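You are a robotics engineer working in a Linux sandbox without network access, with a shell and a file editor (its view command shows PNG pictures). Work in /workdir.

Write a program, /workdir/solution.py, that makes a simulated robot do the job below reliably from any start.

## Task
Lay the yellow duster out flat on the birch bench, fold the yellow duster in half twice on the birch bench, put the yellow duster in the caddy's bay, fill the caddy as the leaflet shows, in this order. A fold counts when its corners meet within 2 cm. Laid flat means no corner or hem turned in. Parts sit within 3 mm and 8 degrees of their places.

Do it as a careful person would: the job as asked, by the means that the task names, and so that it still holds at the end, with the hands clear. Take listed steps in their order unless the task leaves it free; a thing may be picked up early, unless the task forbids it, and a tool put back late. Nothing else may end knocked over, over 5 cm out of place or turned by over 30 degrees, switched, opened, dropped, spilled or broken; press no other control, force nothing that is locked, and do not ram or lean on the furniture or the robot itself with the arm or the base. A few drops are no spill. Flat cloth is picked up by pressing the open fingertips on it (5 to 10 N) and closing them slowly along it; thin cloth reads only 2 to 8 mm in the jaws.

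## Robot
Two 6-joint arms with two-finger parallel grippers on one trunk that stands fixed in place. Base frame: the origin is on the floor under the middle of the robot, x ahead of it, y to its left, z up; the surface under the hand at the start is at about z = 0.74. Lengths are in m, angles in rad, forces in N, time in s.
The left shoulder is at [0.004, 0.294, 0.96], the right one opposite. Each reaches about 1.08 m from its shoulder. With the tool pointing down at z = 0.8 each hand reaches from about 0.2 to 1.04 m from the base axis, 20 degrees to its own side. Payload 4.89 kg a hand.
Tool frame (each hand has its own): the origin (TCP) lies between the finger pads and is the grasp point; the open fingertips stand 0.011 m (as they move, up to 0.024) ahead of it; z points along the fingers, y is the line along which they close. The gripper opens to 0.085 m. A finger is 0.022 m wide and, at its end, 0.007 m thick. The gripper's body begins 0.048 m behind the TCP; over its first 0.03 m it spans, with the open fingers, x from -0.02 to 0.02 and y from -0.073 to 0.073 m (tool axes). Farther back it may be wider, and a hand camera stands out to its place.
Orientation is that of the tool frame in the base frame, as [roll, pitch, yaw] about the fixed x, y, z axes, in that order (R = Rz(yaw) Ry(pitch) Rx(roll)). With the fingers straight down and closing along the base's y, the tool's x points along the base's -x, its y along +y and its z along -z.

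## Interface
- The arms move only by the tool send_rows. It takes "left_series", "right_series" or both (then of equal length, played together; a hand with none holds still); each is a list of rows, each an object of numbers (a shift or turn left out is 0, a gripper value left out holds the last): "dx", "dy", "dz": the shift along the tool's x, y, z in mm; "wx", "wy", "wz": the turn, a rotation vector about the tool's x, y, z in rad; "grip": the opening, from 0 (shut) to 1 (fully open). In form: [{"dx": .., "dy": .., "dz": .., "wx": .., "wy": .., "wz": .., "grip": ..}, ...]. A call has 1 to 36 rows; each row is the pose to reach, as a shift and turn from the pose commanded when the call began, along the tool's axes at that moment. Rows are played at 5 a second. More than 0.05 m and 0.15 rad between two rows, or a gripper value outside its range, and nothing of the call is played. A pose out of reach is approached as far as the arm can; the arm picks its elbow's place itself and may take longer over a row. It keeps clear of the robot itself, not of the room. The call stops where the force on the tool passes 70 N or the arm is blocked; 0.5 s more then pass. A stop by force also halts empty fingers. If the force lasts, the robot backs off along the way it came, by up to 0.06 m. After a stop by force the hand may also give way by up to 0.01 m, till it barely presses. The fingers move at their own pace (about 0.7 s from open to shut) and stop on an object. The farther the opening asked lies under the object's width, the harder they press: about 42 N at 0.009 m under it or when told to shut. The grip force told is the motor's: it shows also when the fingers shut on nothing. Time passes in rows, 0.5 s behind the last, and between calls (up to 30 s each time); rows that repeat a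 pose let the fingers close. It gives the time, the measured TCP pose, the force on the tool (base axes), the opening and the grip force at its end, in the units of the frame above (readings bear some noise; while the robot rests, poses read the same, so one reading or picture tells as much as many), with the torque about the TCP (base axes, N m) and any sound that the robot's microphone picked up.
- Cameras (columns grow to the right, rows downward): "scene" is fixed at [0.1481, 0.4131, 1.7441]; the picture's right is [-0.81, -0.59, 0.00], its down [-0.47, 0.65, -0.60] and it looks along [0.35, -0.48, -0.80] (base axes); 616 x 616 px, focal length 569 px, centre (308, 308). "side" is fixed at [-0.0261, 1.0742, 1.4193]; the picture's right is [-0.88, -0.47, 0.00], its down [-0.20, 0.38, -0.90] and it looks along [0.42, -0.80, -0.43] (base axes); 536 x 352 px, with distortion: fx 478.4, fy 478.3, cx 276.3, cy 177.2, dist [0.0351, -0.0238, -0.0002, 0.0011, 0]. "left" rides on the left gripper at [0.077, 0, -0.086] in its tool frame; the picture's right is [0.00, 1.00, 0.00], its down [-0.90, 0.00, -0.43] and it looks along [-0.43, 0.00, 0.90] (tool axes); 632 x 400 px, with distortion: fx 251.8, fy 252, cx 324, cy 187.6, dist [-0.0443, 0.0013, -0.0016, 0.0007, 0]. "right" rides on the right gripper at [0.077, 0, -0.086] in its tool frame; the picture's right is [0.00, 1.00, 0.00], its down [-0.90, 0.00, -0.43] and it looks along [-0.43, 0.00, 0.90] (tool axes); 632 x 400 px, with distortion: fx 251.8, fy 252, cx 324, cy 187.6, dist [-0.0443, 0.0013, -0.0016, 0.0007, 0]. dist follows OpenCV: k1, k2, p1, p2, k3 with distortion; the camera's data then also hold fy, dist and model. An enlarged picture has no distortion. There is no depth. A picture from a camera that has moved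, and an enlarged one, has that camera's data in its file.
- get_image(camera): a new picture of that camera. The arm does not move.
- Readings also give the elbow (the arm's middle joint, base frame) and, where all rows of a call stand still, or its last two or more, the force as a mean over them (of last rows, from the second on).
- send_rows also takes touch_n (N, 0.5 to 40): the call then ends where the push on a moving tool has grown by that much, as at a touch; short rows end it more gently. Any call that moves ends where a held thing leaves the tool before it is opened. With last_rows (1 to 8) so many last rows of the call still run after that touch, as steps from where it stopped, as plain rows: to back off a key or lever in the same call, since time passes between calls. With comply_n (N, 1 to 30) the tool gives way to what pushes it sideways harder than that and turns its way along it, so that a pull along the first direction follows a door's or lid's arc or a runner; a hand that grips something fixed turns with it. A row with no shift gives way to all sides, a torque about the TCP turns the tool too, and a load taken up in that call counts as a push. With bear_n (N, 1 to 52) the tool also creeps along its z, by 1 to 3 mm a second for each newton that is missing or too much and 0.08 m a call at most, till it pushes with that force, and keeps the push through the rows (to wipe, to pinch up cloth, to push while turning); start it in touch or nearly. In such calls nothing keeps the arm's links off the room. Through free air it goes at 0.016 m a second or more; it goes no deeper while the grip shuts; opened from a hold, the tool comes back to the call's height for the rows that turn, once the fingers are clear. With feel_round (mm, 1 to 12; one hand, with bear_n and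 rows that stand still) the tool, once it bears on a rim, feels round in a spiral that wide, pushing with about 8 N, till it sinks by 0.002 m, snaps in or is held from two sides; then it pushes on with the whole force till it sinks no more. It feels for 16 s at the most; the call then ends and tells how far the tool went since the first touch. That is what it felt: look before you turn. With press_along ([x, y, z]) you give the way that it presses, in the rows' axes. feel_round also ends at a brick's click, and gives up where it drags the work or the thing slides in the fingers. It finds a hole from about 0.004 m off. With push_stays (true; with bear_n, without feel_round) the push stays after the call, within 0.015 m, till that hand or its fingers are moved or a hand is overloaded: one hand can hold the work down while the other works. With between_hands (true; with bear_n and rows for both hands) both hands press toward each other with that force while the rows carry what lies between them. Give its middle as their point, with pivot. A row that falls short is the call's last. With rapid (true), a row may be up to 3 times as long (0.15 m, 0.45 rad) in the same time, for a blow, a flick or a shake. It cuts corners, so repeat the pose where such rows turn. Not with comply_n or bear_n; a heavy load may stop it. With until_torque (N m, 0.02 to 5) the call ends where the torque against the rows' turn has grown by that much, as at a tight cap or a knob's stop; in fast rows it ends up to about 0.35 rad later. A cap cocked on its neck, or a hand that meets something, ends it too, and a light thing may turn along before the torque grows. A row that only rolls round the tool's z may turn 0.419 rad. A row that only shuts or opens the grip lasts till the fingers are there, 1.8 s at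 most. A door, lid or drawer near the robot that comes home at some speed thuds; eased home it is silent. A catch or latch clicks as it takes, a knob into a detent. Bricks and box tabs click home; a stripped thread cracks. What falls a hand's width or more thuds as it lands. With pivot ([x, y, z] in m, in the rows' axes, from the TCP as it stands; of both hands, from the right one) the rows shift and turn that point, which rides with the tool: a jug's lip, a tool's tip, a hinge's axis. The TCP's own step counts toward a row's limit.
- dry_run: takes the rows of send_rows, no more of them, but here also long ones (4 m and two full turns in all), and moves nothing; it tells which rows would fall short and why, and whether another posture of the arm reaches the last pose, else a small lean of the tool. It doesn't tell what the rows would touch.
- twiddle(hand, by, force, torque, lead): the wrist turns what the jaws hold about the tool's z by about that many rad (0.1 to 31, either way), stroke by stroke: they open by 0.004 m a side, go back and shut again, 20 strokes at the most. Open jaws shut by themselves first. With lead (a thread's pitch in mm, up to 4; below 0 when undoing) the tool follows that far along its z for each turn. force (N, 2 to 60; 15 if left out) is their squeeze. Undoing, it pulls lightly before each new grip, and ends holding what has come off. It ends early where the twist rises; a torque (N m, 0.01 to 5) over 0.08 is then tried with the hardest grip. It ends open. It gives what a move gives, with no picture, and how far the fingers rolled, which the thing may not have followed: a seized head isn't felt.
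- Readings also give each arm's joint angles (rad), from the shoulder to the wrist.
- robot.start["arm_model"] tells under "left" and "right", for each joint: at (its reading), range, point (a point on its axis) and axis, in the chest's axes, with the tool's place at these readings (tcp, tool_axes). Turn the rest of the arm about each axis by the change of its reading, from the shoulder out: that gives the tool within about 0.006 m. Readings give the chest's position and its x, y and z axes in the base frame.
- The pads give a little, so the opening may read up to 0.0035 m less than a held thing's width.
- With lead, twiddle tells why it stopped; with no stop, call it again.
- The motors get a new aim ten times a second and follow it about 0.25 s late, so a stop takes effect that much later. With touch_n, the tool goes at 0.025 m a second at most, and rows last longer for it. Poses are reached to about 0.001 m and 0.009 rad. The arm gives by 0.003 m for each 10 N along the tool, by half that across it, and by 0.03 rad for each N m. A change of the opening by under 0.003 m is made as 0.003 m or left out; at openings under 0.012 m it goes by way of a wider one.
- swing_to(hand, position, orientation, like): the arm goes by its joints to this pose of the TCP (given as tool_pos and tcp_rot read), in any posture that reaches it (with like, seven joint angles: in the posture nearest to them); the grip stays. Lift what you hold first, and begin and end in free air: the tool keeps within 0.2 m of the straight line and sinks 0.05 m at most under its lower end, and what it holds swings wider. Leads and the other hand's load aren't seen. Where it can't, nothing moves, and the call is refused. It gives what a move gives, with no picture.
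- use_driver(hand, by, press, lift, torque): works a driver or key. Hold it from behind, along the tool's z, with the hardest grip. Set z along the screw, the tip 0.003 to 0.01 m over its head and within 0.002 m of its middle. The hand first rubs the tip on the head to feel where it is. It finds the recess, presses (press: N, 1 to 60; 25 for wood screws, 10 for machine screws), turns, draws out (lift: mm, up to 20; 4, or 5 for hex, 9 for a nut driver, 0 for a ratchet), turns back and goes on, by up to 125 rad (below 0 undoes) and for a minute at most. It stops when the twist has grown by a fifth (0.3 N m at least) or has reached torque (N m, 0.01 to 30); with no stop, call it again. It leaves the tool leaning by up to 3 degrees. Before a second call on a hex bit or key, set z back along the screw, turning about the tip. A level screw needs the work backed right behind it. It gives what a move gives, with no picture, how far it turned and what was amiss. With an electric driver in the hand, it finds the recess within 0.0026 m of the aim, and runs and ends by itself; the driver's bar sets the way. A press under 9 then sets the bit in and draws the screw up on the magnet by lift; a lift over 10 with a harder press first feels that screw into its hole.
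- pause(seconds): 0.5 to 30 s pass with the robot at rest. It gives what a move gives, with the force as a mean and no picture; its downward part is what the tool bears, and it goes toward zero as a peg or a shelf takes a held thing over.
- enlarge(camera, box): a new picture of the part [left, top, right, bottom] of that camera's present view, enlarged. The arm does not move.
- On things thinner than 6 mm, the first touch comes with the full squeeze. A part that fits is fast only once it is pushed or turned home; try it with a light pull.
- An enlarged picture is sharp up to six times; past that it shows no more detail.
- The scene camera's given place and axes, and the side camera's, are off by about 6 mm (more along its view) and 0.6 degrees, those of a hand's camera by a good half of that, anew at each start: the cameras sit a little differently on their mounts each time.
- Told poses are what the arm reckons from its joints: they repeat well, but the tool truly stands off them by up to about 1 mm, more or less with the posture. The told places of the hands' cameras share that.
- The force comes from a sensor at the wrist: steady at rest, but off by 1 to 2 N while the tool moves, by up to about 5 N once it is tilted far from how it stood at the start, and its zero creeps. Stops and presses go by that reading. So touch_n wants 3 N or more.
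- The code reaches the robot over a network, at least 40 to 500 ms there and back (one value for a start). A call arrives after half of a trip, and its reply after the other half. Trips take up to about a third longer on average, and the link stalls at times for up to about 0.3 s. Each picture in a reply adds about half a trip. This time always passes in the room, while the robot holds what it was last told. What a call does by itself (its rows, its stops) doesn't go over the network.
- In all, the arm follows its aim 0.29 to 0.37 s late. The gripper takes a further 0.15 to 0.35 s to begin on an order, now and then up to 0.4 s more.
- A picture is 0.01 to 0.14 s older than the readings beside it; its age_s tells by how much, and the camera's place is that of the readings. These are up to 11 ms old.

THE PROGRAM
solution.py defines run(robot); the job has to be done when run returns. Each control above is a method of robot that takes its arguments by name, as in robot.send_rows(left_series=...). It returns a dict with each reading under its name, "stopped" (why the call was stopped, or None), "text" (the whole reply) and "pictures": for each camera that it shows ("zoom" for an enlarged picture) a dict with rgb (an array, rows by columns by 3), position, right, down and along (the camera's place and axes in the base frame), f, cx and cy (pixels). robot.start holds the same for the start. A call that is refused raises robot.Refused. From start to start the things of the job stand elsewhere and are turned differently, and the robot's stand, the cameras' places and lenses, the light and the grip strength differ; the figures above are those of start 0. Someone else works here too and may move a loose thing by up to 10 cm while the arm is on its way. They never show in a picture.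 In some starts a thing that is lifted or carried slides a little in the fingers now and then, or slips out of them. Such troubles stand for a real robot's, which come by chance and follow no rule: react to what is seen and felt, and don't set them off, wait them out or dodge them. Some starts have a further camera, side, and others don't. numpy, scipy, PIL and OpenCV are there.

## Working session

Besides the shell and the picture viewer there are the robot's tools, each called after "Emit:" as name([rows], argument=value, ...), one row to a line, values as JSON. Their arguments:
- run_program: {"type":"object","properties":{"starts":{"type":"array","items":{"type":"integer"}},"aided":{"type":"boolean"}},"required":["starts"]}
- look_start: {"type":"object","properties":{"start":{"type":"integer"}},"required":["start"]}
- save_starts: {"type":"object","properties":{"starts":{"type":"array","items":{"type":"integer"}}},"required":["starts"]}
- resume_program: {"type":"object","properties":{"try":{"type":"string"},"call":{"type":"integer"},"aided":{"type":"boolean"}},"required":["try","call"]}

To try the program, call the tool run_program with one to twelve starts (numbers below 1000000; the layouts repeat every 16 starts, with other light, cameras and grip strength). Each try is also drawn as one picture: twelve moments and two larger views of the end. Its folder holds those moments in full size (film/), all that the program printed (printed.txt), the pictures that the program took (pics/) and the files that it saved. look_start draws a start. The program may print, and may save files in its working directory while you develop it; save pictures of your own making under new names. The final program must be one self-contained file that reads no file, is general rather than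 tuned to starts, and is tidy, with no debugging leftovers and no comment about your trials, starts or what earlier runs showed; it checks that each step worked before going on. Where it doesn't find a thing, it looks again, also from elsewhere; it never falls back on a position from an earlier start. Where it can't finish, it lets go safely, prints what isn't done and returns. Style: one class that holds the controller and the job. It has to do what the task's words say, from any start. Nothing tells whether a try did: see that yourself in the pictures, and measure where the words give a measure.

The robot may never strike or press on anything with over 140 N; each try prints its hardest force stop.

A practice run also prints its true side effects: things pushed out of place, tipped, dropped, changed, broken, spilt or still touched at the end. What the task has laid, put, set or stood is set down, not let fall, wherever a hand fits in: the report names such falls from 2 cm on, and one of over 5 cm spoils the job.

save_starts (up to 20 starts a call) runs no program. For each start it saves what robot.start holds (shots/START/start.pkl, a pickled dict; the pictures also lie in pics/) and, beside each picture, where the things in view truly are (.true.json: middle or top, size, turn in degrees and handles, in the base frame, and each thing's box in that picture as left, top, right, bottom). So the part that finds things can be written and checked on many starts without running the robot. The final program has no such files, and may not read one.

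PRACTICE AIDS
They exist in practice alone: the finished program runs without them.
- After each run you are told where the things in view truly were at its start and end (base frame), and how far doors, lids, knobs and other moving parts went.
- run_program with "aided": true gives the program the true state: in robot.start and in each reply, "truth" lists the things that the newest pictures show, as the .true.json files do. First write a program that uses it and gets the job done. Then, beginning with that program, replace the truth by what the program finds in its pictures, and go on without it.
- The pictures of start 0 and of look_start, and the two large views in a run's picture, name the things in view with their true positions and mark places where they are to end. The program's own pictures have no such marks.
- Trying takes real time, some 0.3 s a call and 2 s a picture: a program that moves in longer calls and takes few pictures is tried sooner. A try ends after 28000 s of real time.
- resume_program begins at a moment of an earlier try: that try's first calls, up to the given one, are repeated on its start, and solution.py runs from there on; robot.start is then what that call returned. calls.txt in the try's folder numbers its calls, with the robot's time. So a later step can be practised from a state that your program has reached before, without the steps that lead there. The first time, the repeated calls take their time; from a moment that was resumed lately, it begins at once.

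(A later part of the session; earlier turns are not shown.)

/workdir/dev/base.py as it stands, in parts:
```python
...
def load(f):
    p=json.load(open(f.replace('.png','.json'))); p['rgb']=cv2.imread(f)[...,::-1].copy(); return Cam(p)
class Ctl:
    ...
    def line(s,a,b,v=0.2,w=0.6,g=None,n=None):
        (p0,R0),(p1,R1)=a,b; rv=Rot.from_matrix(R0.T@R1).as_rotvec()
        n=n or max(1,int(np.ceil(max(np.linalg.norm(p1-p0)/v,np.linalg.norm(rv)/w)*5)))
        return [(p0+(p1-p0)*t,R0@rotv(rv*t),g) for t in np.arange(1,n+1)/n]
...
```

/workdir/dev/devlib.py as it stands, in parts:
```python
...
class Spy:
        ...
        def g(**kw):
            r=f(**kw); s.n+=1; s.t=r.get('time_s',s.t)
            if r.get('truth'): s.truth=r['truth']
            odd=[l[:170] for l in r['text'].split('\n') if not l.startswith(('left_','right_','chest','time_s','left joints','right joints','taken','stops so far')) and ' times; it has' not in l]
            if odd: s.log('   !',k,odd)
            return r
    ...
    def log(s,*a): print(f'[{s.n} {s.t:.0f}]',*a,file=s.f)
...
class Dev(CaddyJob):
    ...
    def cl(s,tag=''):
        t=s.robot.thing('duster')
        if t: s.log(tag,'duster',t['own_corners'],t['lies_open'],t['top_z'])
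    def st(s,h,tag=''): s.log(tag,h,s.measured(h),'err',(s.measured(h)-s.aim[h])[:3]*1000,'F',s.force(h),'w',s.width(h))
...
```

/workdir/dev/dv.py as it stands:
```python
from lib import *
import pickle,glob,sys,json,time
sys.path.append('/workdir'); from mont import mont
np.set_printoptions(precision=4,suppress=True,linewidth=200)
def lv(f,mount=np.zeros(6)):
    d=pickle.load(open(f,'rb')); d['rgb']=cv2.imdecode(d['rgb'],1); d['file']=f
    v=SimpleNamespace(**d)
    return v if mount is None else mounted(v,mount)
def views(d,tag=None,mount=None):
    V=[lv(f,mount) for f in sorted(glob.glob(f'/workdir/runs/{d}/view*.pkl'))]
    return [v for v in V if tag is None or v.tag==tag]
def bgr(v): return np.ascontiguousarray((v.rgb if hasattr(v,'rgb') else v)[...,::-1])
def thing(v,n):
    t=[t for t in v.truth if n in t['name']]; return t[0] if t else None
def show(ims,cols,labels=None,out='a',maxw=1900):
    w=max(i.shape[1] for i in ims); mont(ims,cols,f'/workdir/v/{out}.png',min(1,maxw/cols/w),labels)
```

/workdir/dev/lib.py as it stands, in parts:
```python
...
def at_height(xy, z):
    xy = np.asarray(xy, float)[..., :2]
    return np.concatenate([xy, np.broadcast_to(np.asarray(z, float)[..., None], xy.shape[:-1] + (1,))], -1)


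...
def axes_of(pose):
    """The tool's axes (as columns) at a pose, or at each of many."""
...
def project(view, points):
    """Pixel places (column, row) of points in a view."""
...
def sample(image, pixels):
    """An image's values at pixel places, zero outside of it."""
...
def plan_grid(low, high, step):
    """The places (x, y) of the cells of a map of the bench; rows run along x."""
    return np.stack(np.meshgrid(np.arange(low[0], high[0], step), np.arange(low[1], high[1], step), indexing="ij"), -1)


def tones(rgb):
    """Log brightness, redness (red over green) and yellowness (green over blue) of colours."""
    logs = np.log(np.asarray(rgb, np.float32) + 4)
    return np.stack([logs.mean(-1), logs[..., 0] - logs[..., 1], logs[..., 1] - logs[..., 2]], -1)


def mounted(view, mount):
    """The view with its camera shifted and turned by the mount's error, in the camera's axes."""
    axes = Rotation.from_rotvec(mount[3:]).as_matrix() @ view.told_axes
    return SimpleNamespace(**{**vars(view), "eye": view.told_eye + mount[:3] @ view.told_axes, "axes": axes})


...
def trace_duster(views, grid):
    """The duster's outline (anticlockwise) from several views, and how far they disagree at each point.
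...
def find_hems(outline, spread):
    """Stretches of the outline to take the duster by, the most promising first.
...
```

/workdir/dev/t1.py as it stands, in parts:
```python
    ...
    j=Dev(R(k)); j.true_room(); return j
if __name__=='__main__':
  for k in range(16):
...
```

```bash
cd /workdir/dev; for k in 4 1 2; do echo == $k; grep -v 'None$' ../runs/007_start$k/log.txt | sed 's/array//g;s/np.float64//g' | cut -c1-210; done; grep -c 'None$' ../runs/007_start*/log.txt
cat > vc.py <<'E'
from dv import *
import os
def states(d):
    V=views(d); out=[]
    for v in V: v.__dict__.update(vars(mounted(v,v.mount)))
    for tag in sorted({v.tag for v in V if v.tag[:2] in('it','fo')},key=lambda t:[v.tag for v in V].index(t)):
        W=[v for v in V if v.tag==tag]; f=W[-1].file.replace('view','note')
        out.append((tag,W,pickle.load(open(f,'rb')) if os.path.exists(f) else None))
    return out
def draw(W,note,half=0.19,hems=False):
    t=thing(W[0],'duster'); c=np.array(t['centre'][:2]); g=plan_grid(c-half,c+half,0.001)
    v=W[0]; im=bgr(sample(v.rgb,project(v,at_height(g,0.742))))[::-1,::-1].copy()
    P=lambda p:tuple(np.round((c+half-np.array(p[:2]))*1000-1).astype(int)[::-1])
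    try:
        o,s=trace_duster(W[1:],g)
        for p,e in zip(o,s): cv2.circle(im,P(p),1,(0,255,0) if e<0.0026 else (255,255,0) if e<0.0042 else (255,0,0) if e<0.007 else (0,0,255),-1)
        if hems: note=dict(hem=find_hems(o,s)[0][1],pinches={})
    except Exception as e: print(e)
    for k,p in enumerate(t['own_corners']):
        cv2.circle(im,P(p),5,(255,255,255) if p[2]<0.744 else (255,0,255),1); cv2.putText(im,str(k),tuple(np.array(P(p))+6),0,0.45,(255,255,255),1)
    if note:
        if 'hem' in note: cv2.line(im,P(note['hem'][0][0]),P(note['hem'][1][0]),(0,0,0),1)
        for h,p in note['pinches'].items():
            q=p[:3]+0.022*axes_of(p)[:,2]; y=axes_of(p)[:,1]*0.02; cv2.line(im,P(q-y),P(q+y),(0,0,0),3); cv2.putText(im,h[0],P(q),0,0.5,(0,255,255),1)
    return im,t['lies_open']
if __name__=='__main__':
    ims=[];lab=[]
    for d in sys.argv[2:]:
        last=None
        for tag,W,note in states(d):
            t=thing(W[0],'duster')
            if not t or t['own_corners']==last: continue
            last=t['own_corners']
            im,o=draw(W,note); ims.append(im); lab.append(f'{d} {tag} {o}')
    show(ims,int(sys.argv[1]),lab)
E
python3 vc.py 5 007_start{0,1,2,4,7,10,13,15}
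```

```text
== 4
[8 16] cal left [0.5834 0.0167 4.7853] [ 0.0026  0.0002 -0.002  -0.0021 -0.0008  0.0008] 7.038081796840709e-05 [8, 8, 8]
[8 16] spot [0.54  0.285] corner [ 0.38  -0.635]
[16 32] it0 duster [[0.626, 0.248, 0.741], [0.516, 0.257, 0.743], [0.605, 0.319, 0.77], [0.722, 0.241, 0.741]] 0.23 0.788
[16 32] hem -0.187 [(([0.5918, 0.2227]), (0.39708375385672867), True), (([0.6771, 0.2569]), (2.51964615456097), False)] ((1.0412404579028411), {'left': 0.5, 'right': 0.25}, 0)
[21 65]    ! send_rows ["stopped in row 10 (right hand): the force on the tool changed by as much as was asked; the commanded pose now lies on the row's line, as far along as the tool got"]
[21 65] stretch left [ 0.2802  0.3305  1.1061  0.4111 -0.0047 -0.5   ] err [0. 0. 0.] F [ 0.6 -1.1 -1. ] w 0.0028
[21 65] stretch right [ 0.2795  0.2441  1.1069  1.4306 -0.005   0.2492] err [0. 0. 0.] F [0.2 1.1 0.2] w 0.002
[22 66] relax left [ 0.2796  0.3275  1.1087  0.4078  0.0015 -0.5002] err [0. 0. 0.] F [ 0.7  0.  -1.1] w 0.0028
[27 77] ok True
[37 93] it1 duster [[0.47, 0.29, 0.761], [0.613, 0.232, 0.741], [0.592, 0.276, 0.78], [0.594, 0.321, 0.741]] 0.33 0.78
[37 93] hem -0.128 [(([0.6132, 0.2416]), (2.514273130403301), False), (([0.6594, 0.3237]), (-2.310881751157949), True)] ((0.8531105030852024), {'left': 0.25, 'right': 0.25}, 0)
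[41 140]    ! send_rows ['stopped in row 18 (right hand): the force on the tool passed its limit at 70 N (the readings are from after the stop) (hand on the other arm); the commanded pose is now t']
[43 144] ok False
== 1
[8 14] cal left [ 0.5961 -0.0338  4.6538] [-0.0022 -0.0011  0.0006  0.0003  0.0027  0.0017] 6.29366522352883e-05 [8, 8, 8]
[8 14] spot [0.56  0.255] corner [ 0.38  -0.585]
[16 27] it0 duster [[0.61, 0.281, 0.741], [0.542, 0.321, 0.741], [0.64, 0.234, 0.753], [0.755, 0.308, 0.741]] 0.28 0.787
[16 27] hem -0.191 [(([0.6691, 0.2659]), (1.751667638879667), True), (([0.6505, 0.3536]), (4.1692895525683795), False)] ((0.7632962918834205), {'left': 0.25, 'right': 0.45}, 0)
[21 62]    ! send_rows ["stopped in row 11 (right hand): the force on the tool changed by as much as was asked; the commanded pose now lies on the row's line, as far along as the tool got"]
[21 62] stretch left [ 0.2994  0.2939  1.1106 -1.6185 -0.0031 -0.2421] err [0. 0. 0.] F [-0.4 -1.9 -0.6] w 0.0025
[21 62] stretch right [0.2977 0.2093 1.1063 1.3925 0.0021 0.4513] err [0. 0. 0.] F [ 1.   0.1 -0.1] w 0.0022
[22 65] relax left [ 0.2985  0.2916  1.1117 -2.4744  0.002  -0.258 ] err [0. 0. 0.] F [ 0.7 -1.2 -0.1] w 0.0025
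[27 74] ok True
[35 89] it1 duster [[0.582, 0.288, 0.741], [0.526, 0.348, 0.741], [0.542, 0.209, 0.741], [0.642, 0.27, 0.742]] 0.33 0.779
[35 89] hem 0.123 [(([0.5469, 0.2116]), (0.3965022894875274), True), (([0.6443, 0.1767]), (1.3374784222343568), False)] ((1.2191978174440186), {'left': 0.25, 'right': 0.45}, 0)
[40 115]    ! send_rows ["stopped in row 7 (left hand): the force on the tool changed by as much as was asked; the commanded pose now lies on the row's line, as far along as the tool got"]
[40 115] stretch left [ 0.3344  0.2972  1.0697  0.1614  0.0022 -0.2524] err [0. 0. 0.] F [-0.6 -1.4  0. ] w 0.0022
[40 115] stretch right [ 0.3373  0.2074  1.0696  2.3588 -0.0123  0.4475] err [0. 0. 0.] F [ 0.9  1.  -0.1] w 0.0022
[41 116] relax left [ 0.3346  0.2943  1.0745  0.1633  0.0025 -0.2514] err [0. 0. 0.] F [ 0.   0.1 -0.1] w 0.0022
[46 124] ok True
[56 140] it2 duster [[0.398, 0.348, 0.744], [0.49, 0.233, 0.743], [0.694, 0.203, 0.748], [0.539, 0.256, 0.742]] 0.6 0.763
[56 140] hem 0.087 [(([0.5071, 0.1782]), (1.2860672683691066), False), (([0.6572, 0.2009]), (2.5986801182523704), True)] ((0.6640670454669452), {'left': 0, 'right': 0.45}, 0)
[61 163]    ! send_rows ["stopped in row 10 (right hand): the force on the tool changed by as much as was asked; the commanded pose now lies on the row's line, as far along as the tool got"]
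[61 163] stretch left [0.3265 0.3186 1.0809 0.8406 0.002  0.0076] err [0. 0. 0.] F [ 1.  -1.9  0.4] w 0.0014
[61 163] stretch right [ 0.3271  0.1811  1.079   2.6675 -0.0076  0.4487] err [0. 0. 0.] F [1.4 2.1 0. ] w 0.0014
[62 164] relax left [ 0.3269  0.3152  1.0841  0.8496  0.0003 -0.0003] err [0. 0. 0.] F [ 0.2  0.3 -0.1] w 0.0014
[67 172] ok True
[77 187] it3 duster [[0.502, 0.194, 0.746], [0.66, 0.199, 0.741], [0.686, 0.372, 0.744], [0.423, 0.337, 0.741]] 0.7 0.78
== 2
[8 15] cal left [0.4708 0.0168 4.8281] [ 0.0029  0.0006  0.004  -0.001  -0.0051 -0.0007] 7.543753369771397e-05 [8, 8, 8]
[8 15] spot [0.46  0.315] corner [ 0.28  -0.585]
[16 28] it0 duster [[0.543, 0.282, 0.741], [0.468, 0.325, 0.741], [0.623, 0.28, 0.764], [0.702, 0.315, 0.741]] 0.28 0.783
[16 28] hem -0.177 [(([0.5663, 0.3579]), (1.3676577787700297), False), (([0.6388, 0.2844]), (2.361234052827534), True)] ((0.6705045171488415), {'left': 0, 'right': 0.6}, 3.141592653589793)
[21 54] ok False
[29 66] it1 duster [[0.528, 0.284, 0.741], [0.467, 0.342, 0.741], [0.63, 0.283, 0.754], [0.703, 0.312, 0.741]] 0.28 0.783
[29 66] hem -0.139 [(([0.6045, 0.3763]), (-2.0349000705347176), True), (([0.4974, 0.3677]), (-1.1754270709750643), False)] ((1.2641518437222974), {'left': 0.25, 'right': 0.6}, 3.141592653589793)
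[34 89]    ! send_rows ["stopped in row 19 (right hand): the force on the tool changed by as much as was asked; the commanded pose now lies on the row's line, as far along as the tool got"]
[34 89] stretch left [ 0.7118  0.3856  1.1008 -0.5421  0.001  -0.2463] err [0. 0. 0.] F [-0.3 -1.8  0.1] w 0.0065
[34 89] stretch right [ 0.7137  0.237   1.0959  2.9594 -0.0041  0.5979] err [0. 0. 0.] F [-0.5  1.7  0.6] w 0.0032
[35 90] relax left [ 0.7131  0.3821  1.1017 -0.5499 -0.0005 -0.2534] err [0. 0. 0.] F [ 0.  -0.4 -0.3] w 0.0059
[40 100] ok True
[50 117] it2 duster [[0.421, 0.367, 0.744], [0.367, 0.23, 0.741], [0.497, 0.348, 0.747], [0.392, 0.407, 0.741]] 0.29 0.775
[50 117] hem -0.059 [(([0.4436, 0.4101]), (3.7671934711745365), True), (([0.3296, 0.389 ]), (-0.8334875134639916), True)] ((1.2686654389400047), {'left': 0.25, 'right': 0.6}, 3.141592653589793)
[55 144]    ! send_rows ["stopped in row 9 (left hand): the force on the tool changed by as much as was asked; the commanded pose now lies on the row's line, as far along as the tool got"]
[55 144] stretch left [ 0.7092  0.3593  1.0951 -1.2579 -0.0062 -0.2535] err [0. 0. 0.] F [ 0.5 -1.7 -0.4] w 0.002
[55 144] stretch right [ 0.7077  0.263   1.0906  2.9013 -0.0008  0.6023] err [0. 0. 0.] F [-0.3  1.3  0.7] w 0.0023
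[56 146] relax left [ 0.7088  0.356   1.0979 -1.2491 -0.0029 -0.2447] err [0. 0. 0.] F [-0.1  0.4 -1.3] w 0.002
[61 155] ok True
[71 171] it3 duster [[0.396, 0.356, 0.741], [0.573, 0.23, 0.741], [0.479, 0.469, 0.741], [0.382, 0.331, 0.741]] 0.55 0.777
../runs/007_start0/log.txt:72
../runs/007_start1/log.txt:7
../runs/007_start10/log.txt:41
../runs/007_start13/log.txt:75
../runs/007_start15/log.txt:41
../runs/007_start2/log.txt:8
../runs/007_start4/log.txt:27
../runs/007_start7/log.txt:17
max() iterable argument is empty
```

View /workdir/v/a.png

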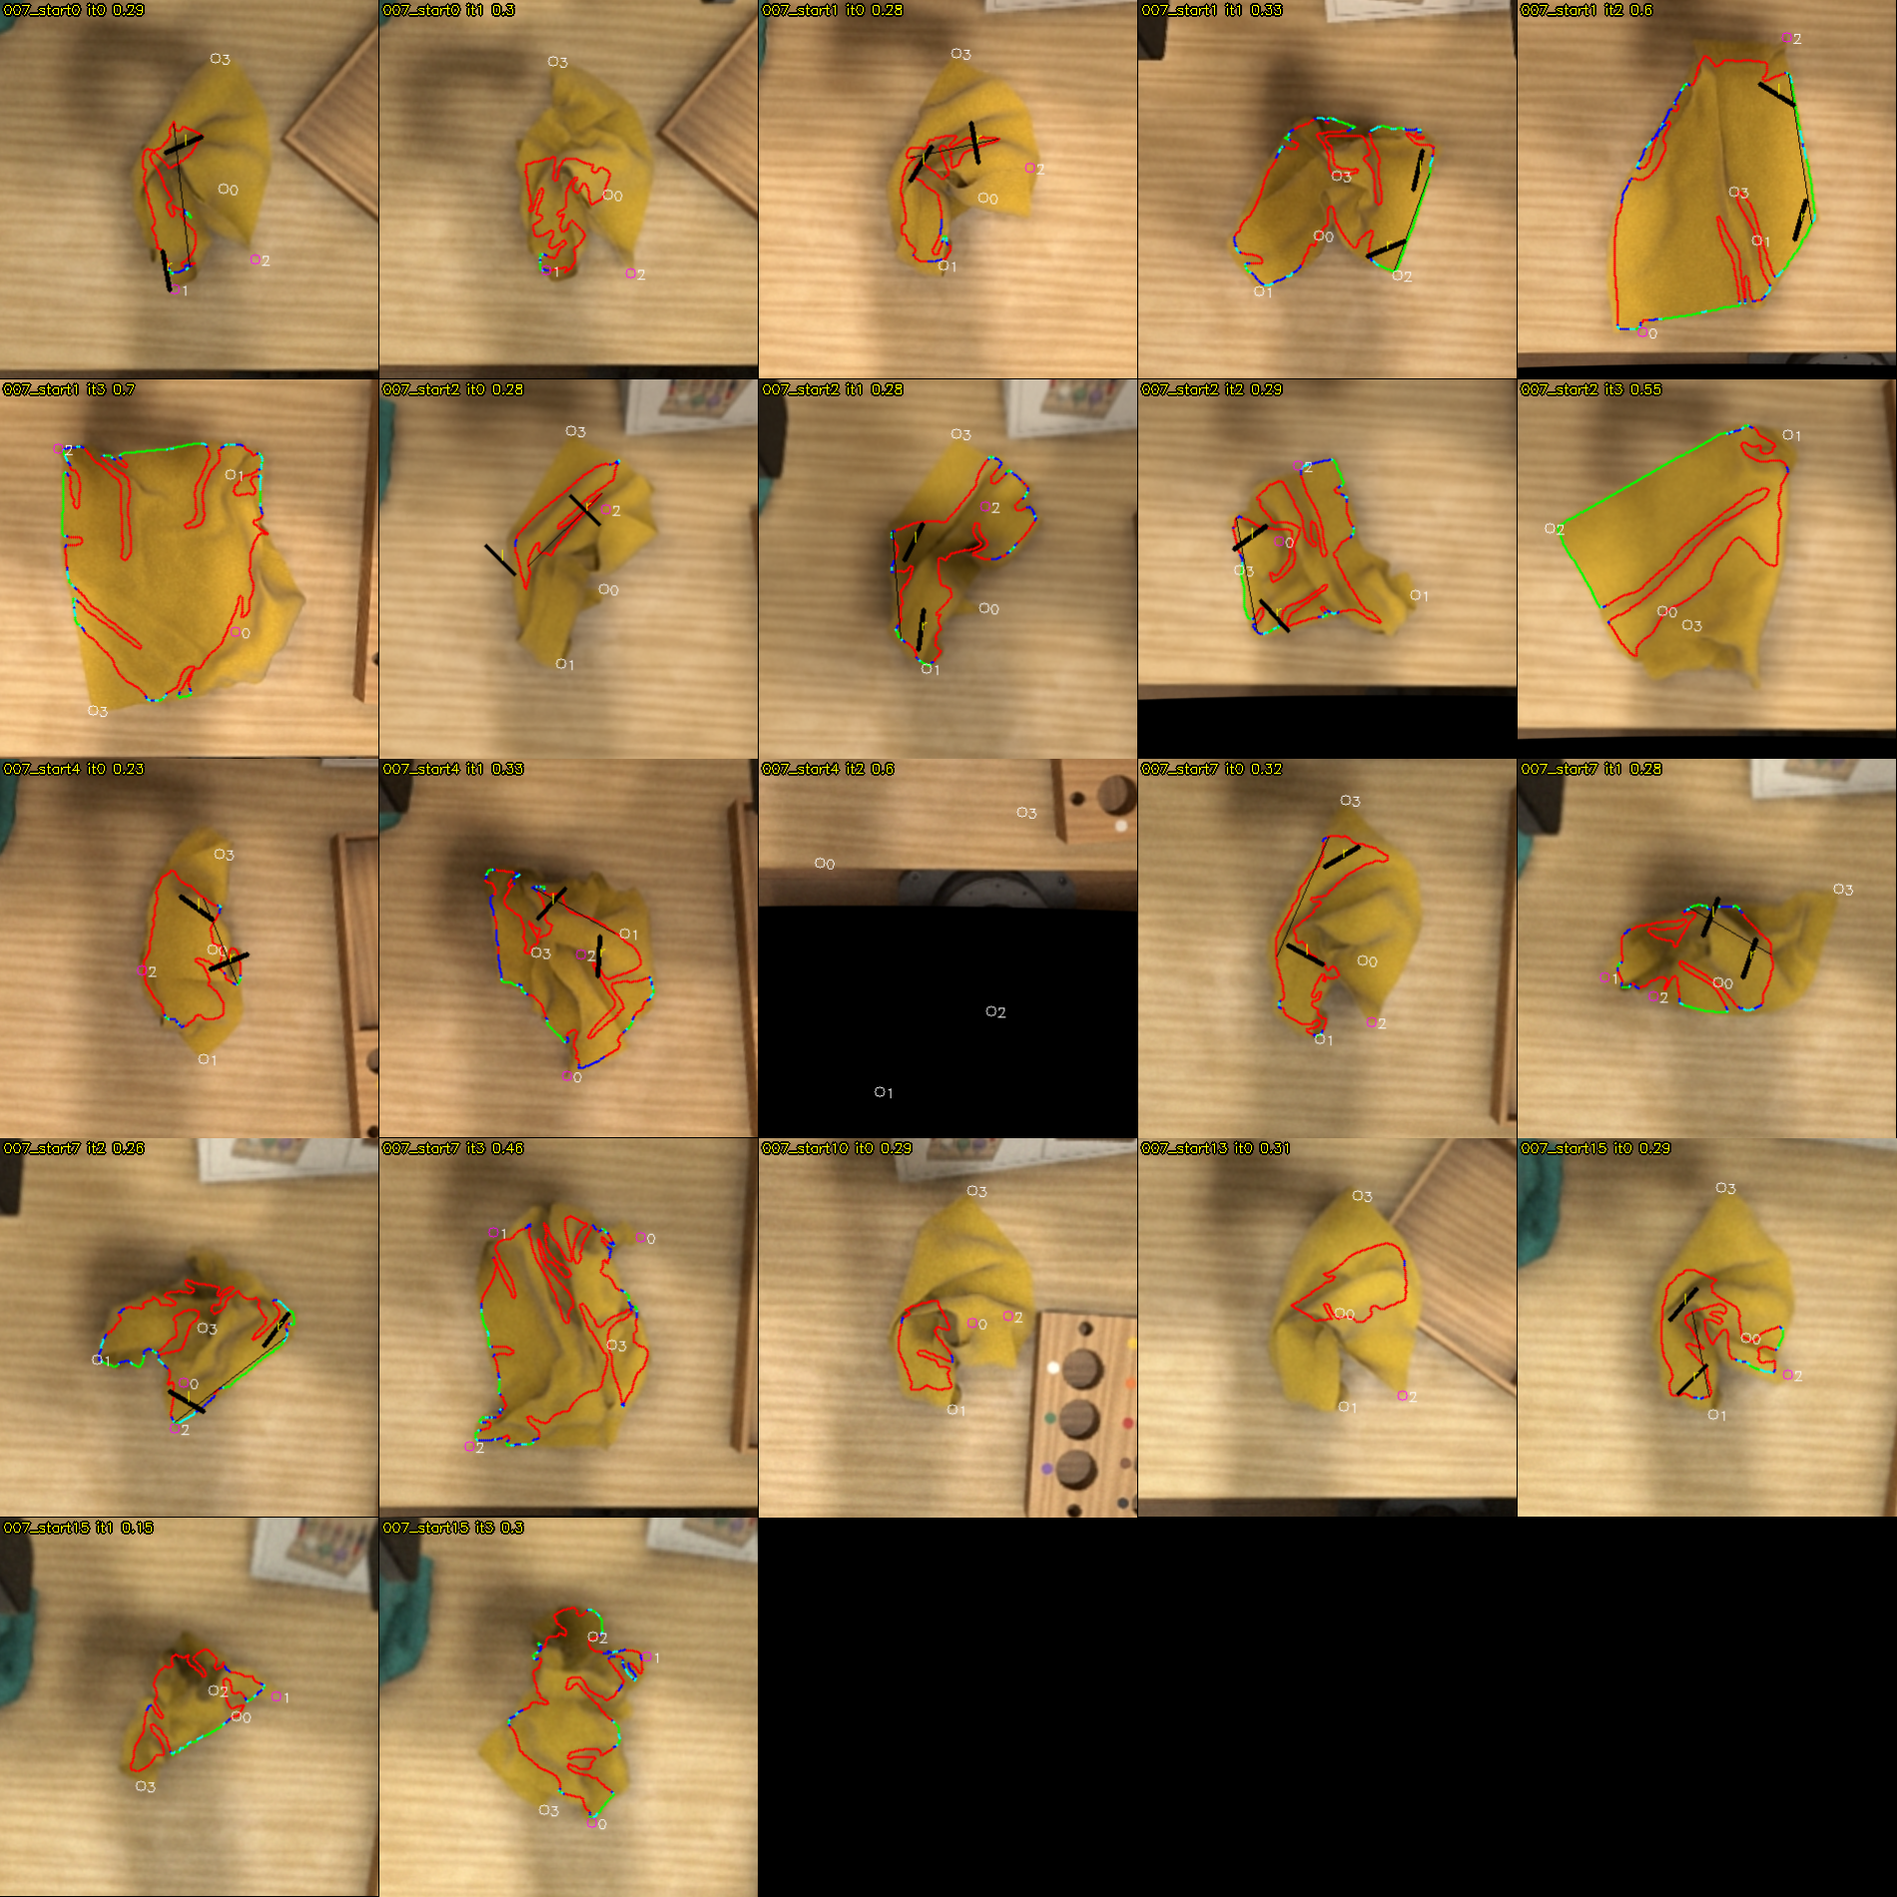

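```bash
cd /workdir/dev; cat > t2.py <<'E'
from vc import *
ims=[]
for d,k in (('007_start1',3),('007_start13',0),('007_start2',3)):
    tag,W,n=states(d)[k]
    for v in W[1:5]: ims.append(bgr(v))
    for v in W[1:5]:
        t=tones(cv2.GaussianBlur(v.rgb.astype(np.float32),(0,0),1.0)); y=t[...,2]-t[...,1]
        ims.append(cv2.applyColorMap(np.uint8(np.clip((y+0.2)/1.4,0,1)*255),cv2.COLORMAP_TURBO))
show(ims,4,maxw=1600)
E
python3 t2.py
```

```text
(no output)
```

View /workdir/v/a.png

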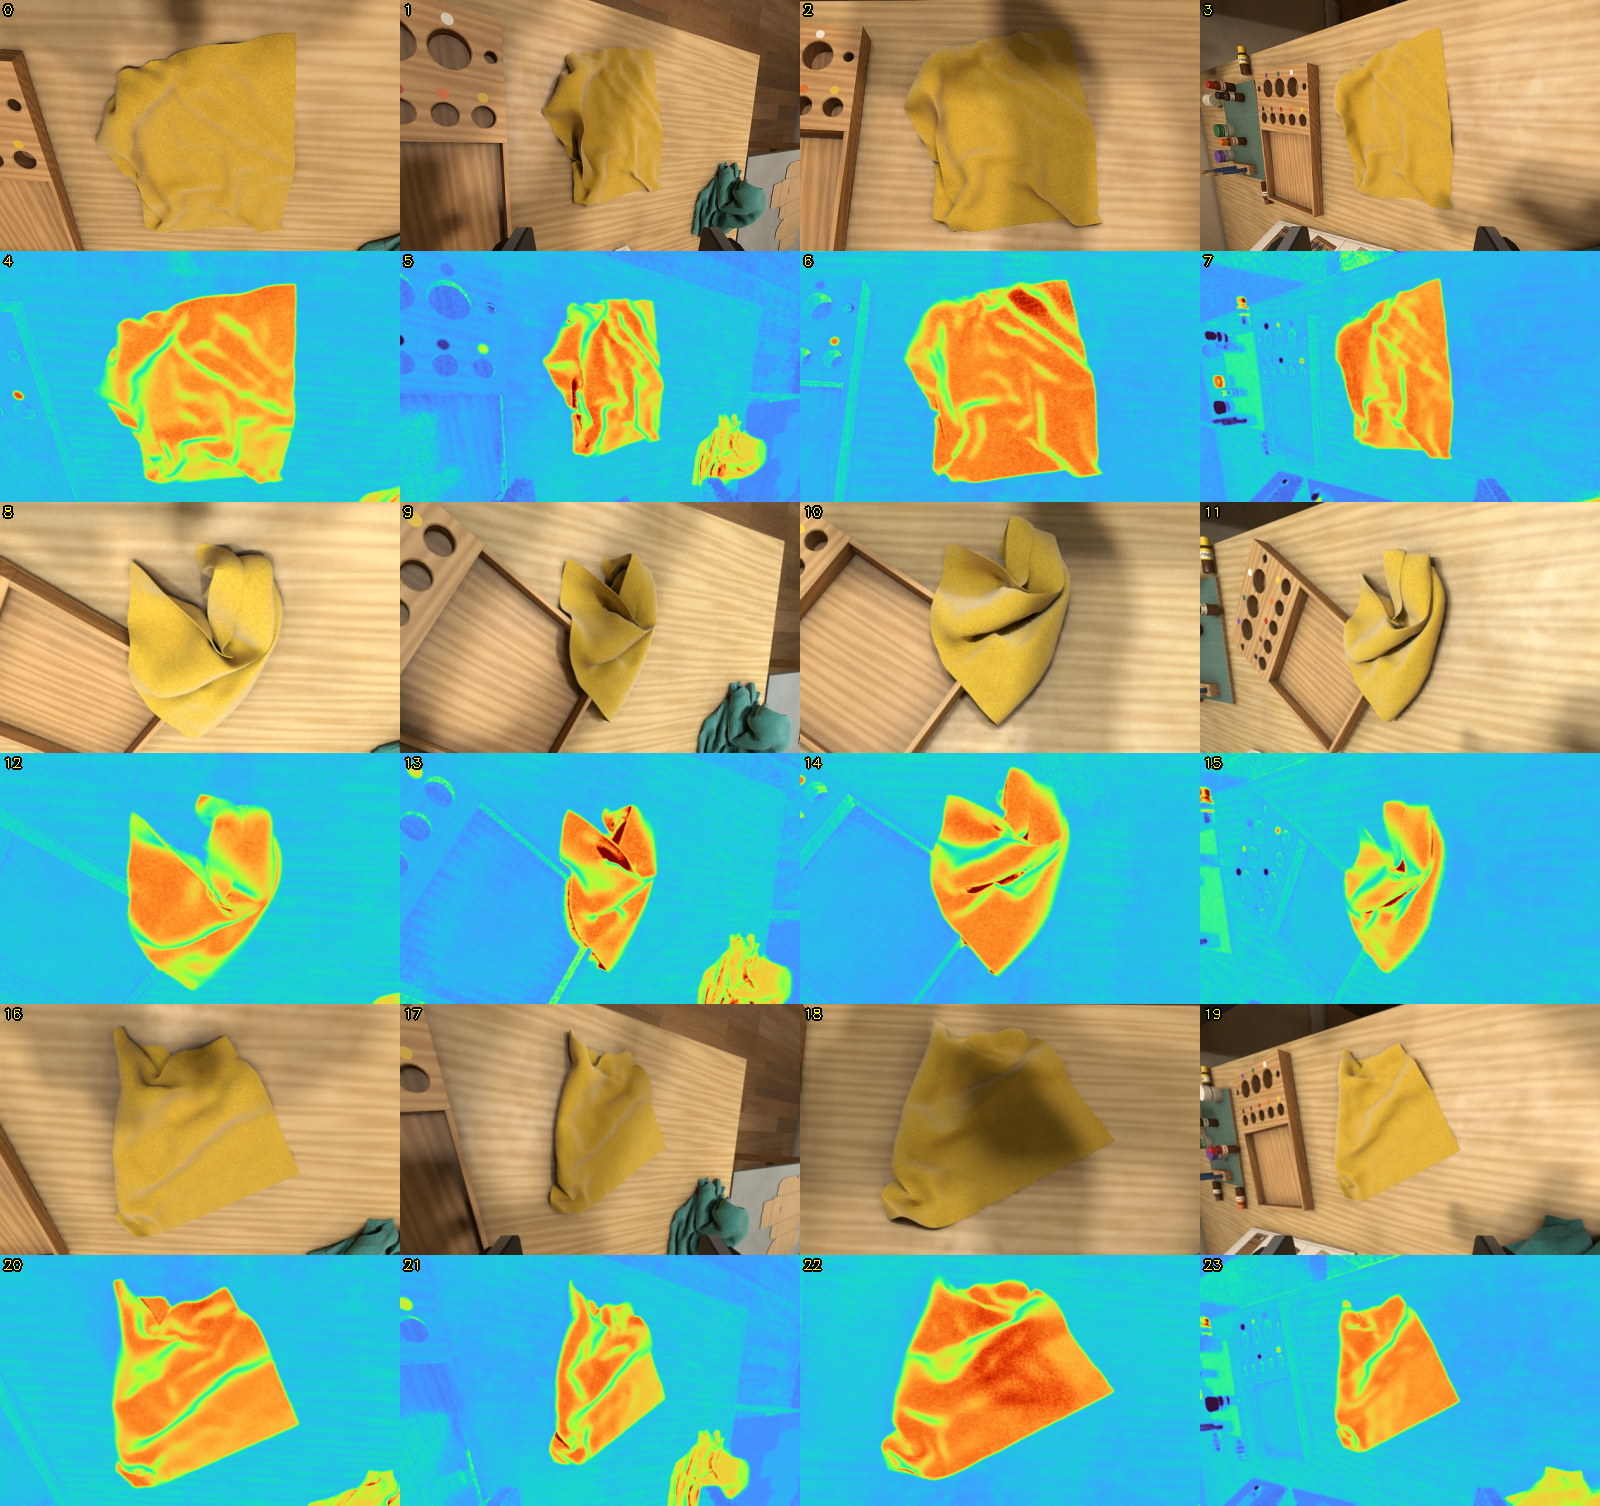

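```bash
cd /workdir/dev; cat > t3.py <<'E'
from vc import *
def heights(W,g,zs,s1=0.6,s2=2.0,win=3.5):
    G=[np.log(v.rgb.astype(np.float32).sum(-1)+12) for v in W]
    C=[]
    cg=g[::20,::20]
    for z in zs:
        A=[]
        for v,im in zip(W,G):
            px=project(v,at_height(g,z))
            a=sample(im,px); a=cv2.GaussianBlur(a,(0,0),s1)-cv2.GaussianBlur(a,(0,0),s2)
            a/=np.sqrt(cv2.GaussianBlur(a*a,(0,0),win*0.7)+1e-7); A.append(a)
        A=np.array(A); n=len(A)
        C.append(cv2.GaussianBlur((A.sum(0)**2-(A*A).sum(0))/(n*(n-1)),(0,0),win))
    C=np.array(C); return zs[C.argmax(0)],C.max(0)
ims=[]
for d,k in (('007_start1',3),('007_start13',0),('007_start2',3),('007_start7',3),('007_start4',1),('007_start1',2)):
    tag,W,n=states(d)[k]; t=time.time()
    c=np.array(thing(W[0],'duster')['centre'][:2]); g=plan_grid(c-0.16,c+0.16,0.001)
    zs=np.arange(0.738,0.775,0.00075)
    H,S=heights(W[1:],g,zs); print(time.time()-t,len(W))
    ims+=[bgr(sample(W[0].rgb,project(W[0],at_height(g,0.742))))[::-1,::-1],(cv2.applyColorMap(np.uint8(np.clip((H-0.738)/0.03,0,1)*255),cv2.COLORMAP_TURBO)*(S>0.15)[...,None])[::-1,::-1],cv2.cvtColor(np.uint8(np.clip(S,0,1)*255),cv2.COLOR_GRAY2BGR)[::-1,::-1]]
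show([np.ascontiguousarray(i) for i in ims],6)
E
python3 t3.py
```

```text
1.0387418270111084 5
0.9146935939788818 5
0.9169368743896484 5
0.9485146999359131 5
0.9950003623962402 5
0.8971877098083496 5
```

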